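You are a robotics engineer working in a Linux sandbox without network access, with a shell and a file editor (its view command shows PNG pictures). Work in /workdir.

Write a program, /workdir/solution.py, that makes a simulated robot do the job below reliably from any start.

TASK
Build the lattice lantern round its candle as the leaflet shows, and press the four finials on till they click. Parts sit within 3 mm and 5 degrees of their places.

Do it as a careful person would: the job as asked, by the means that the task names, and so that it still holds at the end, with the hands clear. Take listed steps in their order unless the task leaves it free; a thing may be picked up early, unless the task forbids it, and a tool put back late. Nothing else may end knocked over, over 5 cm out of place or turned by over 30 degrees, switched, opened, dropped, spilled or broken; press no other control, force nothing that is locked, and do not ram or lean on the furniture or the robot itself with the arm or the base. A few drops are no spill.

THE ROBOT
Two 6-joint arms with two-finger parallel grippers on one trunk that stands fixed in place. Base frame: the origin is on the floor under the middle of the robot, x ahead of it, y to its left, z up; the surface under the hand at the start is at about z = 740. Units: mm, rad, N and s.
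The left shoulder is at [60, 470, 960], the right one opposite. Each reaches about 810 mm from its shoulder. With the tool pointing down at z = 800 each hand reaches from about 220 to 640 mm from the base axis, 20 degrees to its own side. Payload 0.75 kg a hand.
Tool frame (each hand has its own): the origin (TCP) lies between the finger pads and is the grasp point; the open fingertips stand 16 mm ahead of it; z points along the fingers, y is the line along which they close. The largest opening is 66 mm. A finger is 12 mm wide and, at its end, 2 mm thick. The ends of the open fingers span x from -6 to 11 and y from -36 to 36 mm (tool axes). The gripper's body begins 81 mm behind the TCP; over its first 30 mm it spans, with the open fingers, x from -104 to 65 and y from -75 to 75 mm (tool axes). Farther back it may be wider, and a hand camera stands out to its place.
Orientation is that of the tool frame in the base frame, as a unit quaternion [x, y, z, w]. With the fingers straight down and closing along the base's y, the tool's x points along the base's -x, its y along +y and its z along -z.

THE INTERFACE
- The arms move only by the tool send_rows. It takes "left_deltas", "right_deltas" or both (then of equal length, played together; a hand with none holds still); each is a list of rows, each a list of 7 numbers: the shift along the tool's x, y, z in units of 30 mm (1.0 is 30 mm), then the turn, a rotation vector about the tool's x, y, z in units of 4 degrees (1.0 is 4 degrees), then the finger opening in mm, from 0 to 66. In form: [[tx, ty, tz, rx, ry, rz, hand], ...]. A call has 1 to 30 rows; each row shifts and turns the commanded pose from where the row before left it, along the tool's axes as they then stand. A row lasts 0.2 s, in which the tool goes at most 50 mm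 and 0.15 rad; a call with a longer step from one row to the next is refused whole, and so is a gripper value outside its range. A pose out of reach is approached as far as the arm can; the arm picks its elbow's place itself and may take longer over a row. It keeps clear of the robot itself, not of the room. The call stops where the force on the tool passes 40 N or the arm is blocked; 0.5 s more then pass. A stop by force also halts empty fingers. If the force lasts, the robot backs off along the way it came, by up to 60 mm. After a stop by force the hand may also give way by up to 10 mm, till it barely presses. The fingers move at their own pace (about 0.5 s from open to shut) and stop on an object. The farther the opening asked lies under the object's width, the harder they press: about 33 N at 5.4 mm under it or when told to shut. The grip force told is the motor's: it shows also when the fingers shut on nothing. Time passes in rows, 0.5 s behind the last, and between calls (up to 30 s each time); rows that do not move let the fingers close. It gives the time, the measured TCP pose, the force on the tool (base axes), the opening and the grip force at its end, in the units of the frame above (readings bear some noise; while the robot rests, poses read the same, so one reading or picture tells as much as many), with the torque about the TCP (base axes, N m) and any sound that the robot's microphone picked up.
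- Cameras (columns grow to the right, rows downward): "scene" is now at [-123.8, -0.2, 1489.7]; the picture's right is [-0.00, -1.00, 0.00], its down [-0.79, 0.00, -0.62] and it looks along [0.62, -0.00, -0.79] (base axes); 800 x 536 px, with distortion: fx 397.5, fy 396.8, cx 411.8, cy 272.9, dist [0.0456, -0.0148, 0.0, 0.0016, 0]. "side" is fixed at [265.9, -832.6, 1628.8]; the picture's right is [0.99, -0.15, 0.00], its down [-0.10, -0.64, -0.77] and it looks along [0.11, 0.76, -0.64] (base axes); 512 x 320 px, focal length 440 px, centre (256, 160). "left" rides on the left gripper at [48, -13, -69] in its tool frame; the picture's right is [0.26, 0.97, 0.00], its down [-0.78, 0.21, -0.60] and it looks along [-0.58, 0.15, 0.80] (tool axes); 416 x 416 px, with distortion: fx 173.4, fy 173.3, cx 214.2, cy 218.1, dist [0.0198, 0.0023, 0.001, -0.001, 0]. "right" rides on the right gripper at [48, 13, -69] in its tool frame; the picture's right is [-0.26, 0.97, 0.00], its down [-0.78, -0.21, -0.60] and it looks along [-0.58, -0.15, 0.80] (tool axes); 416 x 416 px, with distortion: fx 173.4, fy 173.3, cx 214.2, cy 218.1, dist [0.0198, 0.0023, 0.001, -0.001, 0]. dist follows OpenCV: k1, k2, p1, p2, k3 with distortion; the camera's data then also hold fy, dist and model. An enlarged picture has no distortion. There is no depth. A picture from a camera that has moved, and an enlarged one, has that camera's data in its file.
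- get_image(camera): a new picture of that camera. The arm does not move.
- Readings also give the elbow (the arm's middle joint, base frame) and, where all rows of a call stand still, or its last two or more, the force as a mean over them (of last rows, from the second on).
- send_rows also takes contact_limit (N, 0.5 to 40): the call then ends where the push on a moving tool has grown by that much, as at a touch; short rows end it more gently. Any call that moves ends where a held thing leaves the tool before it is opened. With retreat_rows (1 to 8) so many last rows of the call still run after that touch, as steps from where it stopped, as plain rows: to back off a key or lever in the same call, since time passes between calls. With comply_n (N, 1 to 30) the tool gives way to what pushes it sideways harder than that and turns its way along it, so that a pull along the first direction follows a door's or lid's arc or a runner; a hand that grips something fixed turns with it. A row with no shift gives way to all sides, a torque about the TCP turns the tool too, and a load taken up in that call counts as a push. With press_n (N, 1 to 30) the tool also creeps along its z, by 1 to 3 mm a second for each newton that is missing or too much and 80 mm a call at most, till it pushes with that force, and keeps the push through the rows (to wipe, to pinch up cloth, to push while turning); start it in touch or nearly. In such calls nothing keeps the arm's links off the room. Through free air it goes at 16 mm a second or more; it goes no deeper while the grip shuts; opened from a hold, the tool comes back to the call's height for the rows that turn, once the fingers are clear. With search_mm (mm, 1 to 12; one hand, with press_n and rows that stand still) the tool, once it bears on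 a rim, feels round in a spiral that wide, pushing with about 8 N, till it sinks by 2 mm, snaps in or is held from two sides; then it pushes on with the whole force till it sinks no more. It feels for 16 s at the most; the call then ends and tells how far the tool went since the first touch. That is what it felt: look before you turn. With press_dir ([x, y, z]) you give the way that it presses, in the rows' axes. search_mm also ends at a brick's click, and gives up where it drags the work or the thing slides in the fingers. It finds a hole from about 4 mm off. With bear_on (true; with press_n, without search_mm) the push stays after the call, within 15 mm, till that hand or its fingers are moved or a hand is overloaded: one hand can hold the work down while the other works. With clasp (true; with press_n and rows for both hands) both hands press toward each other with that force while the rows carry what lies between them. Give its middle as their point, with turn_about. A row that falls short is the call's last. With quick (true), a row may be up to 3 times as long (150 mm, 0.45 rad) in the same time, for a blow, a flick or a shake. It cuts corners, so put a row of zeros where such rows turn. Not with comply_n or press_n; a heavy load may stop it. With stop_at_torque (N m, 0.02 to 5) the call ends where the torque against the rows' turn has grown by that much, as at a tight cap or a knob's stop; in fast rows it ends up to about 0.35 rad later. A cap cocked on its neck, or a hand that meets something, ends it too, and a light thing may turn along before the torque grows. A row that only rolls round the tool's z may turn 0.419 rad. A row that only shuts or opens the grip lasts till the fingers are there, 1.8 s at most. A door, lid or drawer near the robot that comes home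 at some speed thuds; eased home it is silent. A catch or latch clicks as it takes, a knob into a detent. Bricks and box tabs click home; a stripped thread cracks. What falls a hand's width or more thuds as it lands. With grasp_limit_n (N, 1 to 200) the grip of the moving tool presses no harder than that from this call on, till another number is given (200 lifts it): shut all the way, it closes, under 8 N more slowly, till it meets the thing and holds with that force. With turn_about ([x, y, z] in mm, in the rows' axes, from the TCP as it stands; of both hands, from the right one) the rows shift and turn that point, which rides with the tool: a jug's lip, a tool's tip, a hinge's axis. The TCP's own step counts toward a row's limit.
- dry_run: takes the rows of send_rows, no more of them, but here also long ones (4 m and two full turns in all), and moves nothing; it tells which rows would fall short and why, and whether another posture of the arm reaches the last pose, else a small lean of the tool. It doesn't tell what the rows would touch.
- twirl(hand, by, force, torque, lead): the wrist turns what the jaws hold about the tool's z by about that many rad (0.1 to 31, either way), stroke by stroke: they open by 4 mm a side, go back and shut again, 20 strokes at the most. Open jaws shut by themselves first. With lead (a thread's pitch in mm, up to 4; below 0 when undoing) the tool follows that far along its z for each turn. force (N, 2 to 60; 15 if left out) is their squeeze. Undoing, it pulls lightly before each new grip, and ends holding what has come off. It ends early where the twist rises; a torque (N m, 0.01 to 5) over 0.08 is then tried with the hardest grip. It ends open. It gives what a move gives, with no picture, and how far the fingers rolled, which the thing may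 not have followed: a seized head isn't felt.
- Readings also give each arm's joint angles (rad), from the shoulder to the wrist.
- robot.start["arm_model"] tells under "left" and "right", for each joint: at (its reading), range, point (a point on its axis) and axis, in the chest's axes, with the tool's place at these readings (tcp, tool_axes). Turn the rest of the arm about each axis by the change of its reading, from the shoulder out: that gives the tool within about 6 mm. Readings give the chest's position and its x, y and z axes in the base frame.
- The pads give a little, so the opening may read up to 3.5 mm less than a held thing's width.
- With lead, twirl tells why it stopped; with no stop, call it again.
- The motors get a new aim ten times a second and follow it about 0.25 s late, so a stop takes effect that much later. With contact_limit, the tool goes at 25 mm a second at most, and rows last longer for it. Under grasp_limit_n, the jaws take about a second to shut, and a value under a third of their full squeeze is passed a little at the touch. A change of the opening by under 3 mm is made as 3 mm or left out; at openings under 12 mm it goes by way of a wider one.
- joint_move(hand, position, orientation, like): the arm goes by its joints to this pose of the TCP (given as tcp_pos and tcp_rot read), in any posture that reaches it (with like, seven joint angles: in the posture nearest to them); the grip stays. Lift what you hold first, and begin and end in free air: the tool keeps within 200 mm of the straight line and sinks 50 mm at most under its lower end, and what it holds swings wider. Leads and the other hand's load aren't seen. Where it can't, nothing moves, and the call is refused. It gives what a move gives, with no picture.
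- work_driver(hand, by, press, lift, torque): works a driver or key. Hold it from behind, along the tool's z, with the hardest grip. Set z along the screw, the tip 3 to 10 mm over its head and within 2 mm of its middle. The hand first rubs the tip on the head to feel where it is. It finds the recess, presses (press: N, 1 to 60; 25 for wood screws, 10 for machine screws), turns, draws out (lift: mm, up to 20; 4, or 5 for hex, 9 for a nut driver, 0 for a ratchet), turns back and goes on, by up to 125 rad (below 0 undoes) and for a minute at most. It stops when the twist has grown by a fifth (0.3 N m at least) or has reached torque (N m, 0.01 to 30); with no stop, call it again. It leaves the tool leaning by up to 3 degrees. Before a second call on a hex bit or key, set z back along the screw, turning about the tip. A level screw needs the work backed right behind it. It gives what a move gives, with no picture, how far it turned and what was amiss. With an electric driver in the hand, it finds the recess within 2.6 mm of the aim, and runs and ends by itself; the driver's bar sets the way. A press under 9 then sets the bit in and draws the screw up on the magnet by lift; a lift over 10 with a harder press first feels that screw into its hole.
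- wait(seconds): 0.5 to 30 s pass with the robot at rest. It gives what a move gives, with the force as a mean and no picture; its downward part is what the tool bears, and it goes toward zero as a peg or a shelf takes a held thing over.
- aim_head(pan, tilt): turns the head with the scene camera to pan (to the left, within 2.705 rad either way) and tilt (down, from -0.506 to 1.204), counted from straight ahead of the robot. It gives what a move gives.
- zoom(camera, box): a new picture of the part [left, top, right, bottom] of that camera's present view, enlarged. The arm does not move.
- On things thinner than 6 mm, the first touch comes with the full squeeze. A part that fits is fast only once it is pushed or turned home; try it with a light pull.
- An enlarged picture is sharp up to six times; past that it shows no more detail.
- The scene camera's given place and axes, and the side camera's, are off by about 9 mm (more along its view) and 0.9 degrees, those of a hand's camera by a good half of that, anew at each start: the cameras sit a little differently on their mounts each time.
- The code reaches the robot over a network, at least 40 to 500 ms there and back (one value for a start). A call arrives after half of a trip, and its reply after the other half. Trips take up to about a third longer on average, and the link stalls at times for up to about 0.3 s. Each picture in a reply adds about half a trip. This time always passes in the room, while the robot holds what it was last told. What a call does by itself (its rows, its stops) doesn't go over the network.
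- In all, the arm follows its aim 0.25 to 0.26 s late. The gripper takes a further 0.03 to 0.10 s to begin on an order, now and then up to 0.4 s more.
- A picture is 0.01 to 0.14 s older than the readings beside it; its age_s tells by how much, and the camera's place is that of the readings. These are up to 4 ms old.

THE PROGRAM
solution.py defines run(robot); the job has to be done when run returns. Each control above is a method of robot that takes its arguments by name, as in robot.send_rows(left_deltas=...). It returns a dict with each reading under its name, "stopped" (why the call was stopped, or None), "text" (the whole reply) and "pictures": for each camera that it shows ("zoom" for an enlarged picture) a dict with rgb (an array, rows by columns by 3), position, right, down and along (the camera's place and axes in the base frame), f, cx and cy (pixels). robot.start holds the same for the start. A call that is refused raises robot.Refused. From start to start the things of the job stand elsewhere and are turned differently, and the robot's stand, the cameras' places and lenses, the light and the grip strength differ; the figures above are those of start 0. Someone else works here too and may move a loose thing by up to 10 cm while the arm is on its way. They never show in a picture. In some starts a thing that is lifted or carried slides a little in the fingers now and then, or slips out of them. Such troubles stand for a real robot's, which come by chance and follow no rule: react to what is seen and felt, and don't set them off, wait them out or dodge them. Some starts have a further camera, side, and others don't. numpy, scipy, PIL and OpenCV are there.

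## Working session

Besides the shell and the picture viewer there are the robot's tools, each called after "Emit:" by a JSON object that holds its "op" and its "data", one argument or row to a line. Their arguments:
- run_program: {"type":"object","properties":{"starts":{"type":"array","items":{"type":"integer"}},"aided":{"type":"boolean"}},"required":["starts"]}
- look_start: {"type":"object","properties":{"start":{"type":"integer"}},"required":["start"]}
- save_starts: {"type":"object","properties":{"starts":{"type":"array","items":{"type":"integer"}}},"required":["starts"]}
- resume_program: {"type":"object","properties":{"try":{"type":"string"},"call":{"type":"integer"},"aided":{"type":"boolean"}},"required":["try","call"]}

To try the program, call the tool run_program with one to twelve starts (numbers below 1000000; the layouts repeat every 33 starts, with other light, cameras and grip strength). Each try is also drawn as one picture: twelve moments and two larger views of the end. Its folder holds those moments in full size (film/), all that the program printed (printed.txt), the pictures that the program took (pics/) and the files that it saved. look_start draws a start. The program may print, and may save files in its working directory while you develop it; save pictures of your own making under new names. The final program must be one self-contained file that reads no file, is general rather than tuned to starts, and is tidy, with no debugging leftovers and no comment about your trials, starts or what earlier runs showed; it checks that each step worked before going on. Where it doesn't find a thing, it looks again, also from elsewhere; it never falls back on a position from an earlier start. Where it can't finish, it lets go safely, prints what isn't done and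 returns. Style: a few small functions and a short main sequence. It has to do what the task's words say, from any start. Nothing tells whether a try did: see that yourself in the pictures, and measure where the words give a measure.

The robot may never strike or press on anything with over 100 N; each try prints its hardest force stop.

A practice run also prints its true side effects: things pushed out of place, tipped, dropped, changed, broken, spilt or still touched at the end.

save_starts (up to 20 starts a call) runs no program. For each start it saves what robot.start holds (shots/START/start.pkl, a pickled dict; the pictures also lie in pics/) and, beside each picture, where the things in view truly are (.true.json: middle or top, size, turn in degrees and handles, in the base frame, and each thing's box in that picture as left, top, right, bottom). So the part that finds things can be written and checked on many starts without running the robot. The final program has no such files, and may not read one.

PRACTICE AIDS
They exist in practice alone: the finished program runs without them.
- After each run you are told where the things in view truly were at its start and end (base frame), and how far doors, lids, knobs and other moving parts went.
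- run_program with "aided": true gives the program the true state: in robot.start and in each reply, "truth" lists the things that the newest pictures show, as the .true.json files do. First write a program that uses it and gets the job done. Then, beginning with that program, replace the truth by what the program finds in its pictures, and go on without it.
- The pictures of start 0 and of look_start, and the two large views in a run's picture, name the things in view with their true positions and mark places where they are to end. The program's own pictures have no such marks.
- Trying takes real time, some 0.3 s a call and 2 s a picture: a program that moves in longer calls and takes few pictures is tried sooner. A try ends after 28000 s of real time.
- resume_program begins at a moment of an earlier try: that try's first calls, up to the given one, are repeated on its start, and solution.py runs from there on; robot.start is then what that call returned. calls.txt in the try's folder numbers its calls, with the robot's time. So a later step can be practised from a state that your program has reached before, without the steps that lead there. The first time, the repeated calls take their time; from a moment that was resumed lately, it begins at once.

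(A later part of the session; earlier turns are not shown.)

View /tmp/m.png

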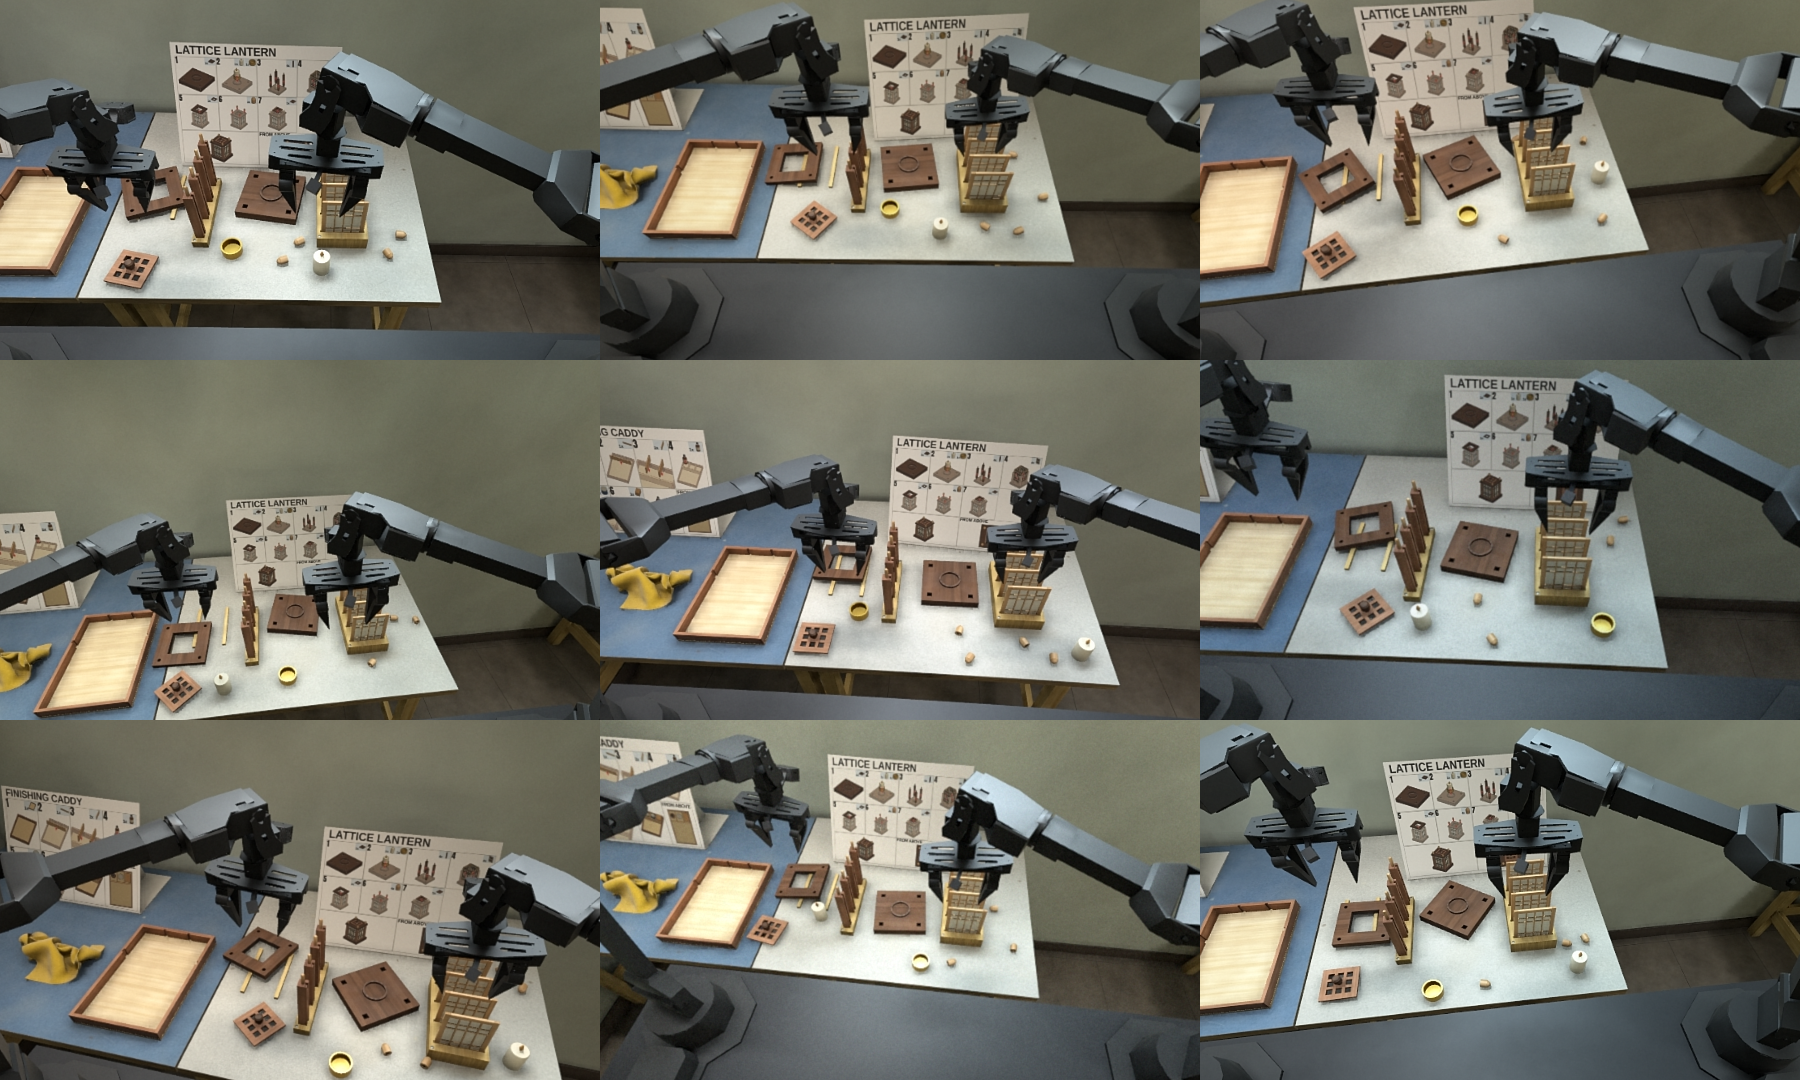

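```bash
cd /workdir; python3 - <<'E'
import json,pickle,glob
for i in range(33):
    s=pickle.load(open(f'shots/{i}/start.pkl','rb'))
    th={}
    for f in glob.glob(f'shots/{i}/pics/*.true.json'):
        for t in json.load(open(f))['things']:
            th[(t['name'],tuple(t['centre']))]=t
    print(i,list(s['pictures']),'L',s['left_tcp_pos'],'R',s['right_tcp_pos'],s['head pan, tilt'],s['pictures']['scene']['position'],s['pictures']['scene']['f'], s['chest position'])
    by={}
    for (n,c),t in th.items(): by.setdefault(n,[]).append((*[int(x) for x in c],int(t['yaw']),t['tilt']))
    print('   ',' | '.join(f"{n.split()[-1]} {sorted(v)}" for n,v in sorted(by.items())).replace(' ','').replace('|',' | '))
E
```

```text
0 ['scene', 'right', 'left', 'side'] L [333.7, 312.3, 981.5] R [286.5, -28.9, 1043.7] [-0.002, 0.904] [-1.2380e+02 -2.0000e-01  1.4897e+03] 397.5 [0.1, 0.1, 960.0]
    candle[(364,-32,774,42,0)] | socket[(409,171,751,29,0)] | frame[(580,390,755,-158,0)] | finial[(380,56,749,72,90),(433,20,749,81,90),(458,-222,749,-135,90)] | post[(441,245,830,-90,0),(497,245,830,-90,0),(553,245,830,-90,0),(609,245,830,-90,0)] | base[(576,92,754,-99,0)] | grille[(353,380,757,-102,0)] | pane[(444,-80,810,-90,0),(498,-80,810,-90,0),(552,-80,810,-90,0),(606,-80,810,-90,0)]
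1 ['scene', 'right', 'left', 'side'] L [321.3, 148.8, 1028.9] R [392.4, -137.0, 954.9] [-0.005, 1.035] [-1.3310e+02 -4.0000e-01  1.4793e+03] 332.7 [-0.2, 0.1, 960.0]
    candle[(309,-65,774,107,0)] | socket[(375,61,751,75,0)] | frame[(527,335,753,-179,5)] | finial[(328,-179,749,16,90),(421,-340,749,66,90),(570,-286,749,-154,90)] | post[(391,145,830,-90,0),(447,145,830,-90,0),(503,145,830,-90,0),(559,145,830,-90,0)] | base[(519,15,754,96,0)] | grille[(342,255,757,-37,0)] | pane[(394,-180,810,-90,0),(448,-180,810,-90,0),(502,-180,810,-90,0),(556,-180,810,-90,0)]
2 ['scene', 'right', 'left', 'side'] L [404.0, 202.9, 991.7] R [332.5, -118.4, 1003.2] [-0.136, 1.005] [-131.5  -10.4 1481.6] 370.7 [0.0, 0.2, 959.9]
    candle[(451,-321,774,-122,0)] | socket[(373,16,751,-178,0)] | frame[(520,329,754,30,4)] | finial[(300,-57,749,14,90),(324,-296,749,96,90),(584,-315,749,-62,90)] | post[(391,145,830,-90,0),(447,145,830,-90,0),(503,145,830,-90,0),(559,145,830,-90,0)] | base[(528,21,754,-68,0)] | grille[(310,324,757,124,0)] | pane[(394,-180,810,-90,0),(448,-180,810,-90,0),(502,-180,810,-90,0),(556,-180,810,-90,0)]
3 ['scene', 'right', 'left', 'side'] L [369.8, 193.7, 1021.5] R [267.4, -111.2, 1078.2] [-0.129, 0.759] [-116.   -11.8 1502.3] 326.0 [0.1, 0.0, 960.0]
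    candle[(356,165,774,-112,0)] | socket[(369,0,751,-40,0)] | frame[(512,290,752,177,4)] | finial[(386,-235,749,-89,90),(537,-343,749,-138,90),(609,-306,749,76,90)] | post[(441,95,830,-90,0),(497,95,830,-90,0),(553,95,830,-90,0),(609,95,830,-90,0)] | base[(589,-38,754,168,0)] | grille[(363,281,757,44,0)] | pane[(444,-230,810,-90,0),(498,-230,810,-90,0),(552,-230,810,-90,0),(606,-230,810,-90,0)]
4 ['scene', 'right', 'left', 'side'] L [381.1, 170.6, 978.9] R [378.5, -174.6, 979.6] [0.068, 0.852] [-120.7    5.9 1494.1] 362.7 [0.0, 0.2, 959.9]
    candle[(356,-364,774,-53,0)] | socket[(444,174,751,-108,0)] | frame[(615,245,754,-3,4)] | finial[(323,-104,749,108,90),(379,-236,749,-12,90),(405,-84,749,-55,90)] | post[(441,95,830,-90,0),(497,95,830,-90,0),(553,95,830,-90,0),(609,95,830,-90,0)] | base[(558,-60,754,0,0)] | grille[(359,270,757,89,0)] | pane[(444,-230,810,-90,0),(498,-230,810,-90,0),(552,-230,810,-90,0),(606,-230,810,-90,0)]
5 ['scene', 'right', 'left', 'side'] L [387.5, 413.5, 1028.8] R [346.7, -59.9, 1013.1] [0.044, 0.939] [-126.1    3.5 1486.9] 409.6 [0.1, -0.0, 960.1]
    candle[(314,212,774,-160,0)] | socket[(320,-164,751,39,0)] | frame[(586,401,753,-164,4)] | finial[(275,61,749,178,90),(374,102,749,136,90),(561,-203,749,133,90)] | post[(391,245,830,-90,0),(447,245,830,-90,0),(503,245,830,-90,0),(559,245,830,-90,0)] | base[(517,107,754,-11,0)] | grille[(335,334,757,-46,0)] | pane[(394,-80,810,-90,0),(448,-80,810,-90,0),(502,-80,810,-90,0),(556,-80,810,-90,0)]
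6 ['scene', 'right', 'left', 'side'] L [360.1, 212.0, 1062.0] R [327.9, -128.9, 1027.1] [0.213, 0.799] [-119.4   18.8 1498.7] 404.9 [-0.2, -0.0, 960.1]
    candle[(404,-293,774,6,0)] | socket[(311,48,751,20,0)] | frame[(583,307,753,-21,4)] | finial[(372,-38,749,-14,90),(609,-336,749,121,90),(660,-291,749,32,90)] | post[(391,145,830,-90,0),(447,145,830,-90,0),(503,145,830,-90,0),(559,145,830,-90,0)] | base[(510,3,754,-143,0)] | grille[(371,242,757,143,0)] | pane[(394,-180,810,-90,0),(448,-180,810,-90,0),(502,-180,810,-90,0),(556,-180,810,-90,0)]
7 ['scene', 'right', 'left', 'side'] L [449.3, 371.3, 984.2] R [285.1, -40.1, 1035.8] [0.103, 0.995] [-130.4    7.9 1482.4] 313.7 [-0.1, 0.2, 960.0]
    candle[(425,334,774,117,0)] | socket[(298,25,751,45,0)] | frame[(550,424,754,91,6)] | finial[(311,-59,749,-99,90),(512,-174,749,52,90),(617,-79,749,-142,90)] | post[(391,245,830,-90,0),(447,245,830,-90,0),(503,245,830,-90,0),(559,245,830,-90,0)] | base[(464,102,754,96,0)] | grille[(355,470,758,-101,0)] | pane[(394,-80,810,-90,0),(448,-80,810,-90,0),(502,-80,810,-90,0),(556,-80,810,-90,0)]
8 ['scene', 'right', 'left', 'side'] L [346.4, 234.3, 1064.8] R [276.3, -82.8, 1069.5] [-0.119, 0.972] [-128.9   -9.2 1484.2] 349.8 [0.0, 0.0, 960.0]
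    candle[(308,-228,774,65,0)] | socket[(280,123,751,-87,0)] | frame[(504,301,755,-91,0)] | finial[(285,-1,749,-143,90),(385,-268,749,155,90),(649,-258,749,-143,90)] | post[(391,195,830,-90,0),(447,195,830,-90,0),(503,195,830,-90,0),(559,195,830,-90,0)] | base[(527,55,754,-34,0)] | grille[(327,340,757,2,0)] | pane[(394,-130,810,-90,0),(448,-130,810,-90,0),(502,-130,810,-90,0),(556,-130,810,-90,0)]
9 ['scene', 'right', 'left', 'side'] L [280.6, 73.0, 1079.8] R [348.8, -230.8, 1081.0] [-0.063, 0.925] [-125.4   -5.1 1488. ] 361.0 [-0.0, -0.1, 960.1]
    candle[(333,-202,774,56,0)] | socket[(445,210,751,-80,0)] | frame[(591,279,754,-69,4)] | finial[(409,-121,749,-64,90),(443,-18,749,-19,90),(668,-91,749,14,90)] | post[(441,95,830,-90,0),(497,95,830,-90,0),(553,95,830,-90,0),(609,95,830,-90,0)] | base[(558,-72,754,95,0)] | grille[(361,-27,757,-9,0)] | pane[(444,-230,810,-90,0),(498,-230,810,-90,0),(552,-230,810,-90,0),(606,-230,810,-90,0)]
10 ['scene', 'right', 'left', 'side'] L [323.1, 143.4, 991.2] R [322.0, -144.6, 1010.3] [-0.241, 0.937] [-128.4  -19.3 1486.9] 349.1 [0.1, 0.0, 960.0]
    candle[(353,133,774,-61,0)] | socket[(416,-333,751,43,0)] | frame[(582,206,755,-15,0)] | finial[(368,-220,749,105,90),(409,-13,749,-98,90),(461,-69,749,45,90)] | post[(441,95,830,-90,0),(497,95,830,-90,0),(553,95,830,-90,0),(609,95,830,-90,0)] | base[(596,-31,754,90,0)] | grille[(356,222,757,81,0)] | pane[(444,-230,810,-90,0),(498,-230,810,-90,0),(552,-230,810,-90,0),(606,-230,810,-90,0)]
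11 ['scene', 'right', 'left', 'side'] L [268.9, 109.1, 1060.5] R [330.3, -125.1, 1031.9] [0.077, 0.904] [-124.     6.5 1489.7] 374.8 [0.0, 0.1, 960.0]
    candle[(405,-39,774,-161,0)] | socket[(356,65,751,-150,0)] | frame[(507,306,755,-42,0)] | finial[(279,-207,749,-9,90),(591,-328,749,-72,90),(593,-245,749,-110,90)] | post[(391,145,830,-90,0),(447,145,830,-90,0),(503,145,830,-90,0),(559,145,830,-90,0)] | base[(543,8,754,-70,0)] | grille[(337,224,757,109,0)] | pane[(394,-180,810,-90,0),(448,-180,810,-90,0),(502,-180,810,-90,0),(556,-180,810,-90,0)]
12 ['scene', 'right', 'left', 'side'] L [362.4, 209.3, 1035.0] R [356.4, -676.5, 969.8] [0.007, 0.998] [-1.3020e+02  5.0000e-01  1.4822e+03] 415.8 [0.1, -0.0, 960.0]
    candle[(471,-267,774,-54,0)] | socket[(290,249,751,168,0)] | frame[(531,306,755,-176,0)] | finial[(279,-100,749,139,90),(580,27,749,108,90),(619,-269,749,-42,90)] | post[(391,195,830,-90,0),(447,195,830,-90,0),(503,195,830,-90,0),(559,195,830,-90,0)] | base[(457,47,754,87,0)] | grille[(346,385,758,44,0)] | pane[(394,-130,810,-90,0),(448,-130,810,-90,0),(502,-130,810,-90,0),(556,-130,810,-90,0)]
13 ['scene', 'right', 'left', 'side'] L [270.8, 103.0, 1073.7] R [409.0, -213.0, 997.4] [-0.063, 0.916] [-124.7   -5.1 1488.7] 328.0 [0.1, 0.0, 960.0]
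    candle[(282,-308,774,107,0)] | socket[(414,-120,751,85,0)] | frame[(555,160,755,-7,0)] | finial[(330,-156,749,151,90),(336,-196,749,-63,90),(617,-276,749,35,90)] | post[(391,45,830,-90,0),(447,45,830,-90,0),(503,45,830,-90,0),(559,45,830,-90,0)] | base[(557,-69,754,-173,0)] | grille[(324,160,757,-126,0)] | pane[(394,-280,810,-90,0),(448,-280,810,-90,0),(502,-280,810,-90,0),(556,-280,810,-90,0)]
14 ['scene', 'right', 'left', 'side'] L [283.5, 53.7, 1069.4] R [358.5, -279.2, 1070.1] [0.077, 0.948] [-127.     6.2 1486.1] 324.1 [0.1, -0.2, 960.0]
    candle[(316,-410,774,49,0)] | socket[(391,-40,751,1,0)] | frame[(557,229,754,-119,4)] | finial[(315,-296,749,-156,90),(411,-444,749,-2,90),(516,-397,749,-110,90)] | post[(391,45,830,-90,0),(447,45,830,-90,0),(503,45,830,-90,0),(559,45,830,-90,0)] | base[(534,-98,754,94,0)] | grille[(377,162,757,-11,0)] | pane[(394,-280,810,-90,0),(448,-280,810,-90,0),(502,-280,810,-90,0),(556,-280,810,-90,0)]
15 ['scene', 'right', 'left', 'side'] L [264.9, 117.1, 1065.1] R [318.5, -152.8, 1022.2] [-0.258, 0.822] [-121.7  -22.5 1496.6] 332.4 [0.1, -0.0, 960.2]
    candle[(367,124,774,-52,0)] | socket[(367,-125,751,-159,0)] | frame[(620,253,754,-3,4)] | finial[(413,-330,749,-32,90),(416,-281,749,144,90),(492,-294,749,94,90)] | post[(441,145,830,-90,0),(497,145,830,-90,0),(553,145,830,-90,0),(609,145,830,-90,0)] | base[(553,-3,754,156,0)] | grille[(373,255,757,-83,0)] | pane[(444,-180,810,-90,0),(498,-180,810,-90,0),(552,-180,810,-90,0),(606,-180,810,-90,0)]
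16 ['scene', 'right', 'left', 'side'] L [343.8, 81.6, 998.7] R [360.2, -211.7, 1030.6] [0.063, 0.993] [-130.1    4.8 1482.5] 320.5 [0.3, 0.1, 960.0]
    candle[(290,-265,774,143,0)] | socket[(293,-125,751,-83,0)] | frame[(560,225,754,-128,4)] | finial[(354,-378,749,-39,90),(404,-113,749,-24,90),(467,-440,749,109,90)] | post[(391,45,830,-90,0),(447,45,830,-90,0),(503,45,830,-90,0),(559,45,830,-90,0)] | base[(538,-85,754,-76,0)] | grille[(316,53,757,-165,0)] | pane[(394,-280,810,-90,0),(448,-280,810,-90,0),(502,-280,810,-90,0),(556,-280,810,-90,0)]
17 ['scene', 'right', 'left', 'side'] L [331.0, 123.6, 990.6] R [323.7, -141.1, 1004.7] [-0.016, 0.916] [-1.2460e+02 -1.2000e+00  1.4886e+03] 355.9 [-0.0, 0.0, 959.8]
    candle[(293,125,774,-85,0)] | socket[(421,-28,751,2,0)] | frame[(548,277,755,-88,0)] | finial[(449,-255,749,-5,90),(453,-301,749,138,90),(636,-263,749,-54,90)] | post[(391,145,830,-90,0),(447,145,830,-90,0),(503,145,830,-90,0),(559,145,830,-90,0)] | base[(556,-3,754,88,0)] | grille[(355,296,757,-71,0)] | pane[(394,-180,810,-90,0),(448,-180,810,-90,0),(502,-180,810,-90,0),(556,-180,810,-90,0)]
18 ['scene', 'right', 'left', 'side'] L [381.9, 168.4, 980.4] R [336.0, -106.4, 1003.4] [0.087, 0.972] [-128.8    6.8 1484.2] 348.9 [0.1, 0.1, 959.9]
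    candle[(399,-299,774,32,0)] | socket[(335,-26,751,118,0)] | frame[(539,302,755,69,0)] | finial[(291,-91,749,63,90),(327,-185,749,165,90),(351,-91,749,-157,90)] | post[(391,145,830,-90,0),(447,145,830,-90,0),(503,145,830,-90,0),(559,145,830,-90,0)] | base[(526,0,754,-111,0)] | grille[(364,266,757,-126,0)] | pane[(394,-180,810,-90,0),(448,-180,810,-90,0),(502,-180,810,-90,0),(556,-180,810,-90,0)]
19 ['scene', 'right', 'left', 'side'] L [329.2, 129.2, 1054.6] R [331.5, -710.3, 1038.7] [0.182, 0.934] [-127.2   14.7 1487.2] 407.7 [0.0, 0.0, 959.9]
    candle[(374,66,774,111,0)] | socket[(355,-134,751,110,0)] | frame[(571,272,755,-103,5)] | finial[(419,6,749,3,90),(527,-313,749,155,90),(708,-337,749,-2,90)] | post[(441,95,830,-90,0),(497,95,830,-90,0),(553,95,830,-90,0),(609,95,830,-90,0)] | base[(577,-49,754,-108,0)] | grille[(394,215,757,-165,0)] | pane[(444,-230,810,-90,0),(498,-230,810,-90,0),(552,-230,810,-90,0),(606,-230,810,-90,0)]
20 ['scene', 'right', 'left', 'side'] L [338.8, 245.1, 1053.0] R [348.6, -45.5, 1003.1] [0.422, 0.963] [-134.8   32.5 1484.8] 350.7 [0.1, 0.1, 960.1]
    candle[(287,48,774,-24,0)] | socket[(317,211,751,144,0)] | frame[(619,421,752,45,4)] | finial[(290,-163,749,-99,90),(354,-72,749,-79,90),(628,-234,749,-114,90)] | post[(391,245,830,-90,0),(447,245,830,-90,0),(503,245,830,-90,0),(559,245,830,-90,0)] | base[(489,103,754,-1,0)] | grille[(346,412,757,139,0)] | pane[(394,-80,810,-90,0),(448,-80,810,-90,0),(502,-80,810,-90,0),(556,-80,810,-90,0)]
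21 ['scene', 'right', 'left', 'side'] L [329.1, 129.4, 999.1] R [326.2, -715.0, 990.1] [-0.258, 0.944] [-126.9  -21.2 1483. ] 350.8 [-0.1, -0.0, 960.0]
    candle[(397,-308,774,-167,0)] | socket[(388,21,751,9,0)] | frame[(532,233,755,-86,0)] | finial[(407,-213,749,74,90),(422,-103,749,-105,90),(676,-328,749,82,90)] | post[(441,95,830,-90,0),(497,95,830,-90,0),(553,95,830,-90,0),(609,95,830,-90,0)] | base[(551,-43,754,172,0)] | grille[(374,239,757,-149,0)] | pane[(444,-230,810,-90,0),(498,-230,810,-90,0),(552,-230,810,-90,0),(606,-230,810,-90,0)]
22 ['scene', 'right', 'left', 'side'] L [385.6, 224.5, 996.5] R [370.5, -190.9, 978.8] [0.082, 1.012] [-131.7    6.2 1481. ] 375.9 [-0.2, -0.0, 959.9]
    candle[(331,-38,774,49,0)] | socket[(282,-141,751,-168,0)] | frame[(557,300,755,-71,0)] | finial[(328,-273,749,38,90),(455,-326,749,12,90),(627,-161,749,141,90)] | post[(391,145,830,-90,0),(447,145,830,-90,0),(503,145,830,-90,0),(559,145,830,-90,0)] | base[(533,-15,754,-33,0)] | grille[(299,348,758,-171,0)] | pane[(394,-180,810,-90,0),(448,-180,810,-90,0),(502,-180,810,-90,0),(556,-180,810,-90,0)]
23 ['scene', 'right', 'left', 'side'] L [374.3, 185.9, 1019.5] R [274.8, -89.2, 1056.0] [0.154, 0.75] [-115.9   14.1 1503.1] 350.6 [-0.1, 0.1, 959.9]
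    candle[(327,87,774,-78,0)] | socket[(300,-43,751,-136,0)] | frame[(526,282,755,-111,0)] | finial[(381,-73,749,172,90),(450,-358,749,114,90),(539,-274,749,-160,90)] | post[(391,145,830,-90,0),(447,145,830,-90,0),(503,145,830,-90,0),(559,145,830,-90,0)] | base[(540,-15,754,-88,0)] | grille[(358,278,757,-20,0)] | pane[(394,-180,810,-90,0),(448,-180,810,-90,0),(502,-180,810,-90,0),(556,-180,810,-90,0)]
24 ['scene', 'right', 'left', 'side'] L [380.1, 355.1, 1061.1] R [350.3, -16.7, 953.5] [0.01, 0.929] [-1.2540e+02  9.0000e-01  1.4877e+03] 373.9 [0.1, -0.0, 960.0]
    candle[(428,144,774,-128,0)] | socket[(409,60,751,84,0)] | frame[(622,386,753,-93,4)] | finial[(284,-209,749,66,90),(467,-200,749,142,90),(664,-227,749,12,90)] | post[(391,245,830,-90,0),(447,245,830,-90,0),(503,245,830,-90,0),(559,245,830,-90,0)] | base[(563,142,754,-89,0)] | grille[(383,368,757,-70,0)] | pane[(394,-80,810,-90,0),(448,-80,810,-90,0),(502,-80,810,-90,0),(556,-80,810,-90,0)]
25 ['scene', 'right', 'left', 'side'] L [262.2, 124.6, 1074.9] R [329.8, -125.2, 1002.6] [-0.04, 0.768] [-115.8   -3.6 1501.6] 377.4 [-0.0, 0.0, 959.9]
    candle[(291,-170,774,-109,0)] | socket[(386,4,751,6,0)] | frame[(478,267,755,-13,0)] | finial[(320,-14,749,-31,90),(506,-314,749,-145,90),(621,-338,749,160,90)] | post[(391,145,830,-90,0),(447,145,830,-90,0),(503,145,830,-90,0),(559,145,830,-90,0)] | base[(522,-5,754,-99,0)] | grille[(321,280,757,89,0)] | pane[(394,-180,810,-90,0),(448,-180,810,-90,0),(502,-180,810,-90,0),(556,-180,810,-90,0)]
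26 ['scene', 'right', 'left', 'side'] L [367.7, 198.9, 1021.5] R [335.1, -108.8, 1033.8] [0.202, 0.836] [-121.3   17.7 1495.5] 396.1 [0.1, -0.2, 960.0]
    candle[(400,22,774,-119,0)] | socket[(345,-227,751,96,0)] | frame[(637,247,753,34,5)] | finial[(432,-136,749,121,90),(576,-326,749,-168,90),(636,-306,749,55,90)] | post[(441,95,830,-90,0),(497,95,830,-90,0),(553,95,830,-90,0),(609,95,830,-90,0)] | base[(551,-31,754,91,0)] | grille[(416,218,757,-141,0)] | pane[(444,-230,810,-90,0),(498,-230,810,-90,0),(552,-230,810,-90,0),(606,-230,810,-90,0)]
27 ['scene', 'right', 'left', 'side'] L [410.8, 228.8, 998.9] R [273.5, -92.1, 1072.7] [0.056, 0.799] [-117.5    5.1 1498.8] 397.7 [0.1, 0.2, 960.0]
    candle[(288,107,774,49,0)] | socket[(317,210,751,-113,0)] | frame[(574,253,754,172,4)] | finial[(298,-203,749,46,90),(475,-312,749,-118,90),(644,-216,749,-25,90)] | post[(391,145,830,-90,0),(447,145,830,-90,0),(503,145,830,-90,0),(559,145,830,-90,0)] | base[(481,-7,754,102,0)] | grille[(420,274,758,-113,1)] | pane[(394,-180,810,-90,0),(448,-180,810,-90,0),(502,-180,810,-90,0),(556,-180,810,-90,0)]
28 ['scene', 'right', 'left', 'side'] L [387.3, 154.1, 956.2] R [330.1, -126.5, 1047.7] [-0.005, 0.733] [-1.1380e+02 -5.0000e-01  1.5048e+03] 329.5 [0.1, 0.1, 960.1]
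    candle[(333,47,774,15,0)] | socket[(357,-42,751,80,0)] | frame[(545,303,755,115,0)] | finial[(284,-120,749,90,90),(401,-279,749,-154,90),(588,-286,749,-9,90)] | post[(391,145,830,-90,0),(447,145,830,-90,0),(503,145,830,-90,0),(559,145,830,-90,0)] | base[(512,10,754,75,0)] | grille[(365,293,757,9,0)] | pane[(394,-180,810,-90,0),(448,-180,810,-90,0),(502,-180,810,-90,0),(556,-180,810,-90,0)]
29 ['scene', 'right', 'left', 'side'] L [274.8, 92.4, 1075.5] R [402.9, -249.8, 978.5] [0.127, 1.033] [-133.5    9.5 1479.5] 349.7 [0.0, -0.1, 960.1]
    candle[(617,7,774,166,0)] | socket[(314,-249,751,135,0)] | frame[(463,223,755,-6,0)] | finial[(307,-354,749,144,90),(308,-164,749,5,90),(371,-126,749,146,90)] | post[(391,95,830,-90,0),(447,95,830,-90,0),(503,95,830,-90,0),(559,95,830,-90,0)] | base[(482,-34,754,6,0)] | grille[(326,-31,757,-177,0)] | pane[(394,-230,810,-90,0),(448,-230,810,-90,0),(502,-230,810,-90,0),(556,-230,810,-90,0)]
30 ['scene', 'right', 'left', 'side'] L [320.9, 149.5, 1042.6] R [376.9, -179.6, 1004.2] [-0.044, 0.819] [-118.6   -3.9 1497. ] 361.9 [0.0, -0.2, 960.1]
    candle[(304,-311,774,177,0)] | socket[(393,-14,751,-125,0)] | frame[(501,251,755,88,0)] | finial[(326,-52,749,167,90),(618,-182,749,-134,90),(630,-85,749,150,90)] | post[(391,145,830,-90,0),(447,145,830,-90,0),(503,145,830,-90,0),(559,145,830,-90,0)] | base[(527,16,754,-180,0)] | grille[(295,64,757,11,0)] | pane[(394,-180,810,-90,0),(448,-180,810,-90,0),(502,-180,810,-90,0),(556,-180,810,-90,0)]
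31 ['scene', 'right', 'left', 'side'] L [348.1, 59.1, 991.4] R [358.5, -215.1, 1027.1] [-0.197, 0.806] [-119.5  -17.4 1498.1] 353.6 [-0.1, -0.0, 960.0]
    candle[(372,-140,774,-105,0)] | socket[(306,-228,751,-6,0)] | frame[(499,212,755,174,0)] | finial[(309,-365,749,-140,90),(383,-414,749,166,90),(511,-424,749,103,90)] | post[(391,45,830,-90,0),(447,45,830,-90,0),(503,45,830,-90,0),(559,45,830,-90,0)] | base[(520,-65,754,88,0)] | grille[(339,190,757,-97,0)] | pane[(394,-280,810,-90,0),(448,-280,810,-90,0),(502,-280,810,-90,0),(556,-280,810,-90,0)]
32 ['scene', 'right', 'left', 'side'] L [429.3, 256.8, 1000.2] R [318.0, -153.5, 1018.7] [0.016, 0.927] [-1.2540e+02  1.3000e+00  1.4877e+03] 403.1 [-0.1, 0.0, 959.9]
    candle[(332,77,774,160,0)] | socket[(345,230,751,46,0)] | frame[(636,300,752,6,4)] | finial[(383,-312,749,-15,90),(618,-168,749,48,90),(683,-258,749,131,90)] | post[(391,145,830,-90,0),(447,145,830,-90,0),(503,145,830,-90,0),(559,145,830,-90,0)] | base[(542,-10,754,-100,0)] | grille[(358,346,758,-139,0)] | pane[(394,-180,810,-90,0),(448,-180,810,-90,0),(502,-180,810,-90,0),(556,-180,810,-90,0)]
```

```bash
mkdir -p /workdir/dev; cd /workdir; cat > dev/base0.py <<'E'
import numpy as np, cv2, pickle, time
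from scipy.spatial.transform import Rotation as Rot

def down(yaw=0.0):
    return Rot.from_euler('z', yaw) * Rot.from_quat([0, 1, 0, 0])

class Bot:
    def __init__(s, robot):
        s.r = robot; s.last = robot.start
        s.cmd = {h: (np.array(s.last[h+'_tcp_pos'], float), Rot.from_quat(s.last[h+'_tcp_rot'])) for h in ('left','right')}
        s.grip = {'left':66,'right':66}
    def rows(s, h, p, R, grip=None, step=30, turn=0.12, n=None):
        p0,R0 = s.cmd[h]
        if grip is not None: s.grip[h]=grip
        rv=(R0.inv()*R).as_rotvec(); d=np.array(p,float)-p0
        if n is None: n=int(max(1,np.ceil(np.linalg.norm(d)/step),np.ceil(np.linalg.norm(rv)/turn)))
        out=[]
        for i in range(n):
            Ri=R0*Rot.from_rotvec(rv*i/n)
            out.append([*(Ri.inv().apply(d/n)/30),*(rv/n/np.radians(4)),s.grip[h]])
        s.cmd[h]=(np.array(p,float),R)
        return [[float(x) for x in r] for r in out]
    def go(s,h,p,R,grip=None,step=30,turn=0.12,n=None,**kw):
        rows=s.rows(h,p,R,grip,step,turn,n)
        for i in range(0,len(rows),30):
            s.last=s.r.send_rows(**{h+'_deltas':rows[i:i+30]},**kw)
        return s.last
E
cat dev/base0.py > solution.py; cat >> solution.py <<'E'
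def run(robot):
    b=Bot(robot)
    r=b.go('left',[300,520,1050],down()); print(r['text']); print(r.keys(), r['pictures'].keys())
    r=b.go('right',[300,-450,1050],down()); print(r['text'])
    r=robot.get_image(camera='scene'); print(r['text'])
    for box in ([260,70,460,210],[270,80,370,150],[360,80,460,150],[270,130,370,205],[360,130,460,205],[320,190,420,280],[270,160,370,290],[400,190,500,300],[200,190,300,280],[190,270,280,340],[310,260,440,330],[470,250,530,310]):
        r=robot.zoom(camera='scene',box=box); print(r['text'], {k:(v.shape if k=='rgb' else v) for k,v in r['pictures']['zoom'].items()})
    r=robot.aim_head(pan=0.1,tilt=0.7); print(r['text'])
E
```

```text
(no output)
```

Emit:
{"op": "run_program", "data": {
  "starts": [0],
  "aided": true
}}

```text
start 0: the program ran to its end; ended at 8 s after 16 calls; force stops 0; side effects: none; picture: runs/003_start0/film.png
truly, at the start (base frame, mm): lantern base middle [576.0, 92.0, 754.0], turned -99.0 degrees; brass candle socket middle [409.0, 171.0, 751.0], turned 29.0 degrees; battery candle middle [364.0, -32.0, 774.0], turned 42.0 degrees; grooved post middle [441.0, 245.0, 830.0], turned -90.0 degrees; grooved post middle [497.0, 245.0, 830.0], turned -90.0 degrees; grooved post middle [553.0, 245.0, 830.0], turned -90.0 degrees; grooved post middle [609.0, 245.0, 830.0], turned -90.0 degrees; lattice pane middle [444.0, -80.0, 810.0], turned -90.0 degrees; lattice pane middle [498.0, -80.0, 810.0], turned -90.0 degrees; lattice pane middle [552.0, -80.0, 810.0], turned -90.0 degrees; lattice pane middle [606.0, -80.0, 810.0], turned -90.0 degrees; crown frame middle [580.0, 390.0, 755.0], turned -158.0 degrees; lattice grille middle [353.0, 380.0, 757.0], turned -102.0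 degrees; finial middle [458.0, -222.0, 749.0], turned -135.0 degrees; finial middle [380.0, 56.0, 749.0], turned 72.0 degrees; finial middle [433.0, 20.0, 749.0], turned 81.0 degrees
truly, at the end (base frame, mm): lantern base middle [576.0, 92.0, 754.0], turned -99.0 degrees; brass candle socket middle [409.0, 171.0, 751.0], turned 29.0 degrees; battery candle middle [364.0, -32.0, 774.0], turned 42.0 degrees; grooved post middle [441.0, 245.0, 830.0], turned -90.0 degrees; grooved post middle [497.0, 245.0, 830.0], turned -90.0 degrees; grooved post middle [553.0, 245.0, 830.0], turned -90.0 degrees; grooved post middle [609.0, 245.0, 830.0], turned -90.0 degrees; lattice pane middle [444.0, -80.0, 810.0], turned -90.0 degrees; lattice pane middle [498.0, -80.0, 810.0], turned -90.0 degrees; lattice pane middle [552.0, -80.0, 810.0], turned -90.0 degrees; lattice pane middle [606.0, -80.0, 810.0], turned -90.0 degrees; crown frame middle [580.0, 390.0, 755.0], turned -158.0 degrees; lattice grille middle [353.0, 380.0, 757.0], turned -102.0 degrees; finial middle [458.0, -222.0, 749.0], turned -135.0 degrees; finial middle [380.0, 56.0, 749.0], turned 72.0 degrees; finial middle [433.0, 20.0, 749.0], turned 81.0 degrees
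   ,  0.    ]), 'down': array([-0.7858,  0.0017, -0.6185]), 'along': array([ 0.6185, -0.0013, -0.7858]), 'f': 1646.3, 'cx': 778.6, 'cy': 466.5, 'age_s': 0.13, 'rgb': (538, 800, 3)}
4.89 times; it has an f, cx and cy of its own {'position': array([-1.2380e+02, -2.0000e-01,  1.4897e+03]), 'right': array([-0.0021, -1.    ,  0.    ]), 'down': array([-0.7858,  0.0017, -0.6185]), 'along': array([ 0.6185, -0.0013, -0.7858]), 'f': 1943.1, 'cx': 214.0, 'cy': 404.9, 'age_s': 0.1, 'rgb': (538, 800, 3)}
5.98 times; it has an f, cx and cy of its own {'position': array([-1.2380e+02, -2.0000e-01,  1.4897e+03]), 'right': array([-0.0021, -1.    ,  0.    ]), 'down': array([-0.7858,  0.0017, -0.6185]), 'along': array([ 0.6185, -0.0013, -0.7858]), 'f': 2379.0, 'cx': 1361.3, 'cy': 494.9, 'age_s': 0.1, 'rgb': (538, 800, 3)}
7.70 times; it has an f, cx and cy of its own {'position': array([-1.2380e+02, -2.0000e-01,  1.4897e+03]), 'right': array([-0.0021, -1.    ,  0.    ]), 'down': array([-0.7858,  0.0017, -0.6185]), 'along': array([ 0.6185, -0.0013, -0.7858]), 'f': 3059.9, 'cx': 1750.5, 'cy': 22.3, 'age_s': 0.123, 'rgb': (538, 800, 3)}
6.16 times; it has an f, cx and cy of its own {'position': array([-1.2380e+02, -2.0000e-01,  1.4897e+03]), 'right': array([-0.0021, -1.    ,  0.    ]), 'down': array([-0.7858,  0.0017, -0.6185]), 'along': array([ 0.6185, -0.0013, -0.7858]), 'f': 2449.9, 'cx': 626.3, 'cy': 132.5, 'age_s': 0.113, 'rgb': (538, 800, 3)}
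8.97 times; it has an f, cx and cy of its own {'position': array([-1.2380e+02, -2.0000e-01,  1.4897e+03]), 'right': array([-0.0021, -1.    ,  0.    ]), 'down': array([-0.7858,  0.0017, -0.6185]), 'along': array([ 0.6185, -0.0013, -0.7858]), 'f': 3563.7, 'cx': -387.6, 'cy': 205.2, 'age_s': 0.103, 'rgb': (538, 800, 3)}
t: 8.2
left_tcp_pos: [299.2, 517.7, 1045.9]
left_tcp_rot: [0.001, 1.0, -0.006, -0.006]
left_force: [0.9, -0.5, -1.0]
left_ft_torque: [0.02, 0.0, 0.08]
left_grip_width: 66.0
left_gripper_force: 0.1
left_joint angles: [-0.206, -0.37, 0.0, 1.991, 0.01, 1.534, -0.208]
left_elbow: [7.9, 459.0, 1260.9]
right_tcp_pos: [298.0, -450.8, 1047.1]
right_tcp_rot: [-0.001, 1.0, 0.009, -0.001]
right_force: [1.3, 0.7, 0.6]
right_ft_torque: [-0.06, -0.07, -0.03]
right_grip_width: 66.0
right_gripper_force: 0.1
right_joint angles: [0.066, -0.396, 0.0, 2.011, 0.017, 1.529, 0.063]
right_elbow: [-1.0, -473.8, 1260.0]
chest position: [0.1, 0.1, 960.0]
chest axes: [[1.0, 0.0, 0.0], [0.0, 1.0, 0.0], [0.0, 0.0, 1.0]]
head pan, tilt: [0.098, 0.702]
```

```bash
cd /workdir; ls runs/003_start0 runs/003_start0/*; head -70 runs/003_start0/printed.txt; cat runs/003_start0/calls.txt | cut -c1-200
```

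```text
runs/003_start0/calls.txt
runs/003_start0/film.png
runs/003_start0/printed.txt
runs/003_start0/solution.py

runs/003_start0:
calls.txt
film
film.png
pics
printed.txt
solution.py

runs/003_start0/film:
00_0s.png
01_0s.png
02_6s.png
03_6s.png
04_6s.png
05_6s.png
06_6s.png
07_6s.png
08_6s.png
09_6s.png
10_8s.png
11_8s.png

runs/003_start0/pics:
000_left.json
000_left.png
000_right.json
000_right.png
000_scene.json
000_scene.png
000_side.json
000_side.png
004_scene.json
004_scene.png
005_zoom.json
005_zoom.png
006_zoom.json
006_zoom.png
007_zoom.json
007_zoom.png
008_zoom.json
008_zoom.png
009_zoom.json
009_zoom.png
010_zoom.json
010_zoom.png
011_zoom.json
011_zoom.png
012_zoom.json
012_zoom.png
013_zoom.json
013_zoom.png
014_zoom.json
014_zoom.png
015_zoom.json
015_zoom.png
016_zoom.json
016_zoom.png
t: 2.2
left_tcp_pos: [298.9, 517.3, 1044.8]
left_tcp_rot: [-0.001, 1.0, -0.006, -0.008]
left_force: [-0.5, 0.2, -1.6]
left_ft_torque: [-0.01, -0.02, 0.02]
left_grip_width: 66.0
left_gripper_force: 0.0
left_joint angles: [-0.202, -0.368, 0.0, 1.995, 0.009, 1.532, -0.202]
left_elbow: [9.1, 459.0, 1260.9]
right_tcp_pos: [286.4, -28.6, 1043.5]
right_tcp_rot: [-0.003, 1.0, -0.01, -0.005]
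right_force: [0.2, 1.4, 1.9]
right_ft_torque: [-0.08, 0.0, -0.04]
right_grip_width: 66.0
right_gripper_force: 0.1
right_joint angles: [1.096, 0.545, 0.0, 0.836, 0.002, 1.785, 1.091]
right_elbow: [153.9, -287.0, 1186.2]
left joints allow a turn about the tool's z of: [2.793, -3.142]
chest position: [0.1, 0.1, 960.0]
chest axes: [[1.0, 0.0, 0.0], [0.0, 1.0, 0.0], [0.0, 0.0, 1.0]]
head pan, tilt: [-0.002, 0.904]
dict_keys(['stopped', 'text', 't', 'left_tcp_pos', 'left_tcp_rot', 'left_force', 'left_ft_torque', 'left_grip_width', 'left_gripper_force', 'left_joint angles', 'left_elbow', 'right_tcp_pos', 'right_tcp_rot', 'right_force', 'right_ft_torque', 'right_grip_width', 'right_gripper_force', 'right_joint angles', 'right_elbow', "left joints allow a turn about the tool's z of", 'chest position', 'chest axes', 'head pan, tilt', 'truth', 'pictures']) dict_keys([])
t: 5.8
left_tcp_pos: [299.0, 517.6, 1045.5]
left_tcp_rot: [0.001, 1.0, -0.007, -0.006]
left_force: [0.1, -0.2, -0.9]
left_ft_torque: [0.03, 0.02, 0.01]
left_grip_width: 66.0
left_gripper_force: 0.0
left_joint angles: [-0.206, -0.368, 0.0, 1.993, 0.01, 1.534, -0.208]
left_elbow: [7.9, 459.0, 1260.9]
right_tcp_pos: [298.4, -450.5, 1047.2]
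right_tcp_rot: [0.0, 1.0, 0.009, 0.0]
right_force: [2.0, -0.4, 0.5]
right_ft_torque: [0.02, -0.03, -0.01]
right_grip_width: 66.0
right_gripper_force: 0.1
right_joint angles: [0.068, -0.396, 0.0, 2.009, 0.017, 1.527, 0.066]
right_elbow: [-1.0, -473.8, 1260.0]
right joints allow a turn about the tool's z of: [2.967, -2.967]
chest position: [0.1, 0.1, 960.0]
chest axes: [[1.0, 0.0, 0.0], [0.0, 1.0, 0.0], [0.0, 0.0, 1.0]]
head pan, tilt: [-0.002, 0.904]
taken
3.88 times; it has an f, cx and cy of its own {'position': array([-1.2380e+02, -2.0000e-01,  1.4897e+03]), 'right': array([-0.0022, -1.    ,  0.    ]), 'down': array([-0.7858,  0.0017, -0.6185]), 'along': array([ 0.6185, -0.0013, -0.7858]), 'f': 1543.4, 'cx': 599.7, 'cy': 780.7, 'age_s': 0.1, 'rgb': (538, 800, 3)}
7.76 times; it has an f, cx and cy of its own {'position': array([-1.2380e+02, -2.0000e-01,  1.4897e+03]), 'right': array([-0.0022, -1.    ,  0.    ]), 'down': array([-0.7858,  0.0017, -0.6185]), 'along': array([ 0.6185, -0.0013, -0.7858]), 'f': 3085.0, 'cx': 1107.4, 'cy': 1485.2, 'age_s': 0.113, 'rgb': (538, 800, 3)}
7.81 times; it has an f, cx and cy of its own {'position': array([-1.2380e+02, -2.0000e-01,  1.4897e+03]), 'right': array([-0.0021, -1.    ,  0.    ]), 'down': array([-0.7858,  0.0017, -0.6185]), 'along': array([ 0.6185, -0.0013, -0.7858]), 'f': 3103.0, 'cx': 414.5, 'cy': 1493.9, 'age_s': 0.113, 'rgb': (538, 800, 3)}
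7.20 times; it has an f, cx and cy of its own {'position': array([-1.2380e+02, -2.0000e-01,  1.4897e+03]), 'right': array([-0.0021, -1.    ,  0.    ]), 'down': array([-0.7858,  0.0017, -0.6185]), 'along': array([ 0.6185, -0.0013, -0.7858]), 'f': 2861.0, 'cx': 1057.7, 'cy': 1024.5, 'age_s': 0.103, 'rgb': (538, 800, 3)}
7.22 times; it has an f, cx and cy of its own {'position': array([-1.2380e+02, -2.0000e-01,  1.4897e+03]), 'right': array([-0.0021, -1.    ,  0.    ]), 'down': array([-0.7858,  0.0017, -0.6185]), 'along': array([ 0.6185, -0.0013, -0.7858]), 'f': 2870.3, 'cx': 413.0, 'cy': 1027.7, 'age_s': 0.116, 'rgb': (538, 800, 3)}
5.97 times; it has an f, cx and cy of its own {'position': array([-1.2380e+02, -2.0000e-01,  1.4897e+03]), 'right': array([-0.0021, -1.    ,  0.    ]), 'down': array([-0.7858,  0.0017, -0.6185]), 'along': array([ 0.6185, -0.0013, -0.7858]), 'f': 2374.7, 'cx': 649.3, 'cy': 494.9, 'age_s': 0.106, 'rgb': (538, 800, 3)}
4.14 times; it has an f, cx and cy of its own {'position': array([-1.2380e+02, -2.0000e-01,  1.4897e+03]), 'right': array([-0.0021, -1.    ,  0.    ]), 'down': array([-0.7858,  0.0017, -0.6185]), 'along': array([ 0.6185, -0.0013, -0.7858]), 'f': 1646.3, 'cx': 778.6, 'cy': 466.5, 'age_s': 0.13, 'rgb': (538, 800, 3)}
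4.89 times; it has an f, cx and cy of its own {'position': array([-1.2380e+02, -2.0000e-01,  1.4897e+03]), 'right': array([-0.0021, -1.    ,  0.    ]), 'down': array([-0.7858,  0.0017, -0.6185]), 'along': array([ 0.6185, -0.0013, -0.7858]), 'f': 1943.1, 'cx': 214.0, 'cy': 404.9, 'age_s': 0.1, 'rgb': (538, 800, 3)}
5.98 times; it has an f, cx and cy of its own {'position': array([-1.2380e+02, -2.0000e-01,  1.4897e+03]), 'right': array([-0.0021, -1.    ,  0.    ]), 'down': array([-0.7858,  0.0017, -0.6185]), 'along': array([ 0.6185, -0.0013, -0.7858]), 'f': 2379.0, 'cx': 1361.3, 'cy': 494.9, 'age_s': 0.1, 'rgb': (538, 800, 3)}
7.70 times; it has an f, cx and cy of its own {'position': array([-1.2380e+02, -2.0000e-01,  1.4897e+03]), 'right': array([-0.0021, -1.    ,  0.    ]), 'down': array([-0.7858,  0.0017, -0.6185]), 'along': array([ 0.6185, -0.0013, -0.7858]), 'f': 3059.9, 'cx': 1750.5, 'cy': 22.3, 'age_s': 0.123, 'rgb': (538, 800, 3)}
6.16 times; it has an f, cx and cy of its own {'position': array([-1.2380e+02, -2.0000e-01,  1.4897e+03]), 'right': array([-0.0021, -1.    ,  0.    ]), 'down': array([-0.7858,  0.0017, -0.6185]), 'along': array([ 0.6185, -0.0013, -0.7858]), 'f': 2449.9, 'cx': 626.3, 'cy': 132.5, 'age_s': 0.113, 'rgb': (538, 800, 3)}
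8.97 times; it has an f, cx and cy of its own {'position': array([-1.2380e+02, -2.0000e-01,  1.4897e+03]), 'right': array([-0.0021, -1.    ,  0.    ]), 'down': array([-0.7858,  0.0017, -0.6185]), 'along': array([ 0.6185, -0.0013, -0.7858]), 'f': 3563.7, 'cx': -387.6, 'cy': 205.2, 'age_s': 0.103, 'rgb': (538, 800, 3)}
t: 8.2
left_tcp_pos: [299.2, 517.7, 1045.9]
left_tcp_rot: [0.001, 1.0, -0.006, -0.006]
left_force: [0.9, -0.5, -1.0]
left_ft_torque: [0.02, 0.0, 0.08]
left_grip_width: 66.0
left_gripper_force: 0.1
left_joint angles: [-0.206, -0.37, 0.0, 1.991, 0.01, 1.534, -0.208]
left_elbow: [7.9, 459.0, 1260.9]
right_tcp_pos: [298.0, -450.8, 1047.1]
right_tcp_rot: [-0.001, 1.0, 0.009, -0.001]
right_force: [1.3, 0.7, 0.6]
right_ft_torque: [-0.06, -0.07, -0.03]
right_grip_width: 66.0
1 2.2 s send_rows
2 5.8 s send_rows
3 5.9 s get_image
4 6.0 s zoom
5 6.1 s zoom
6 6.2 s zoom
7 6.3 s zoom
8 6.3 s zoom
9 6.4 s zoom
10 6.5 s zoom
11 6.6 s zoom
12 6.7 s zoom
13 6.8 s zoom
14 6.9 s zoom
15 7.0 s zoom
16 8.2 s aim_head
```

```bash
cd /workdir; cat > dev/mont.py <<'E'
import sys
from PIL import Image
def mont(files,out,cols=2,scale=1.0):
    ims=[Image.open(f).convert('RGB') if isinstance(f,str) else f for f in files]
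    if scale!=1: ims=[m.resize((int(m.width*scale),int(m.height*scale)),Image.LANCZOS) for m in ims]
    w=max(m.width for m in ims);h=max(m.height for m in ims)
    W=Image.new('RGB',(w*cols,h*((len(ims)+cols-1)//cols)))
    for i,m in enumerate(ims): W.paste(m,((i%cols)*w,(i//cols)*h))
    W.save(out)
if __name__=='__main__':
    mont(sys.argv[4:],sys.argv[1],int(sys.argv[2]),float(sys.argv[3]))
E
P=runs/003_start0/pics; python3 dev/mont.py /tmp/a.png 2 1 $P/00[6-9]_zoom.png;  python3 dev/mont.py /tmp/b.png 2 1 $P/01[0-5]_zoom.png
```

```text
(no output)
```

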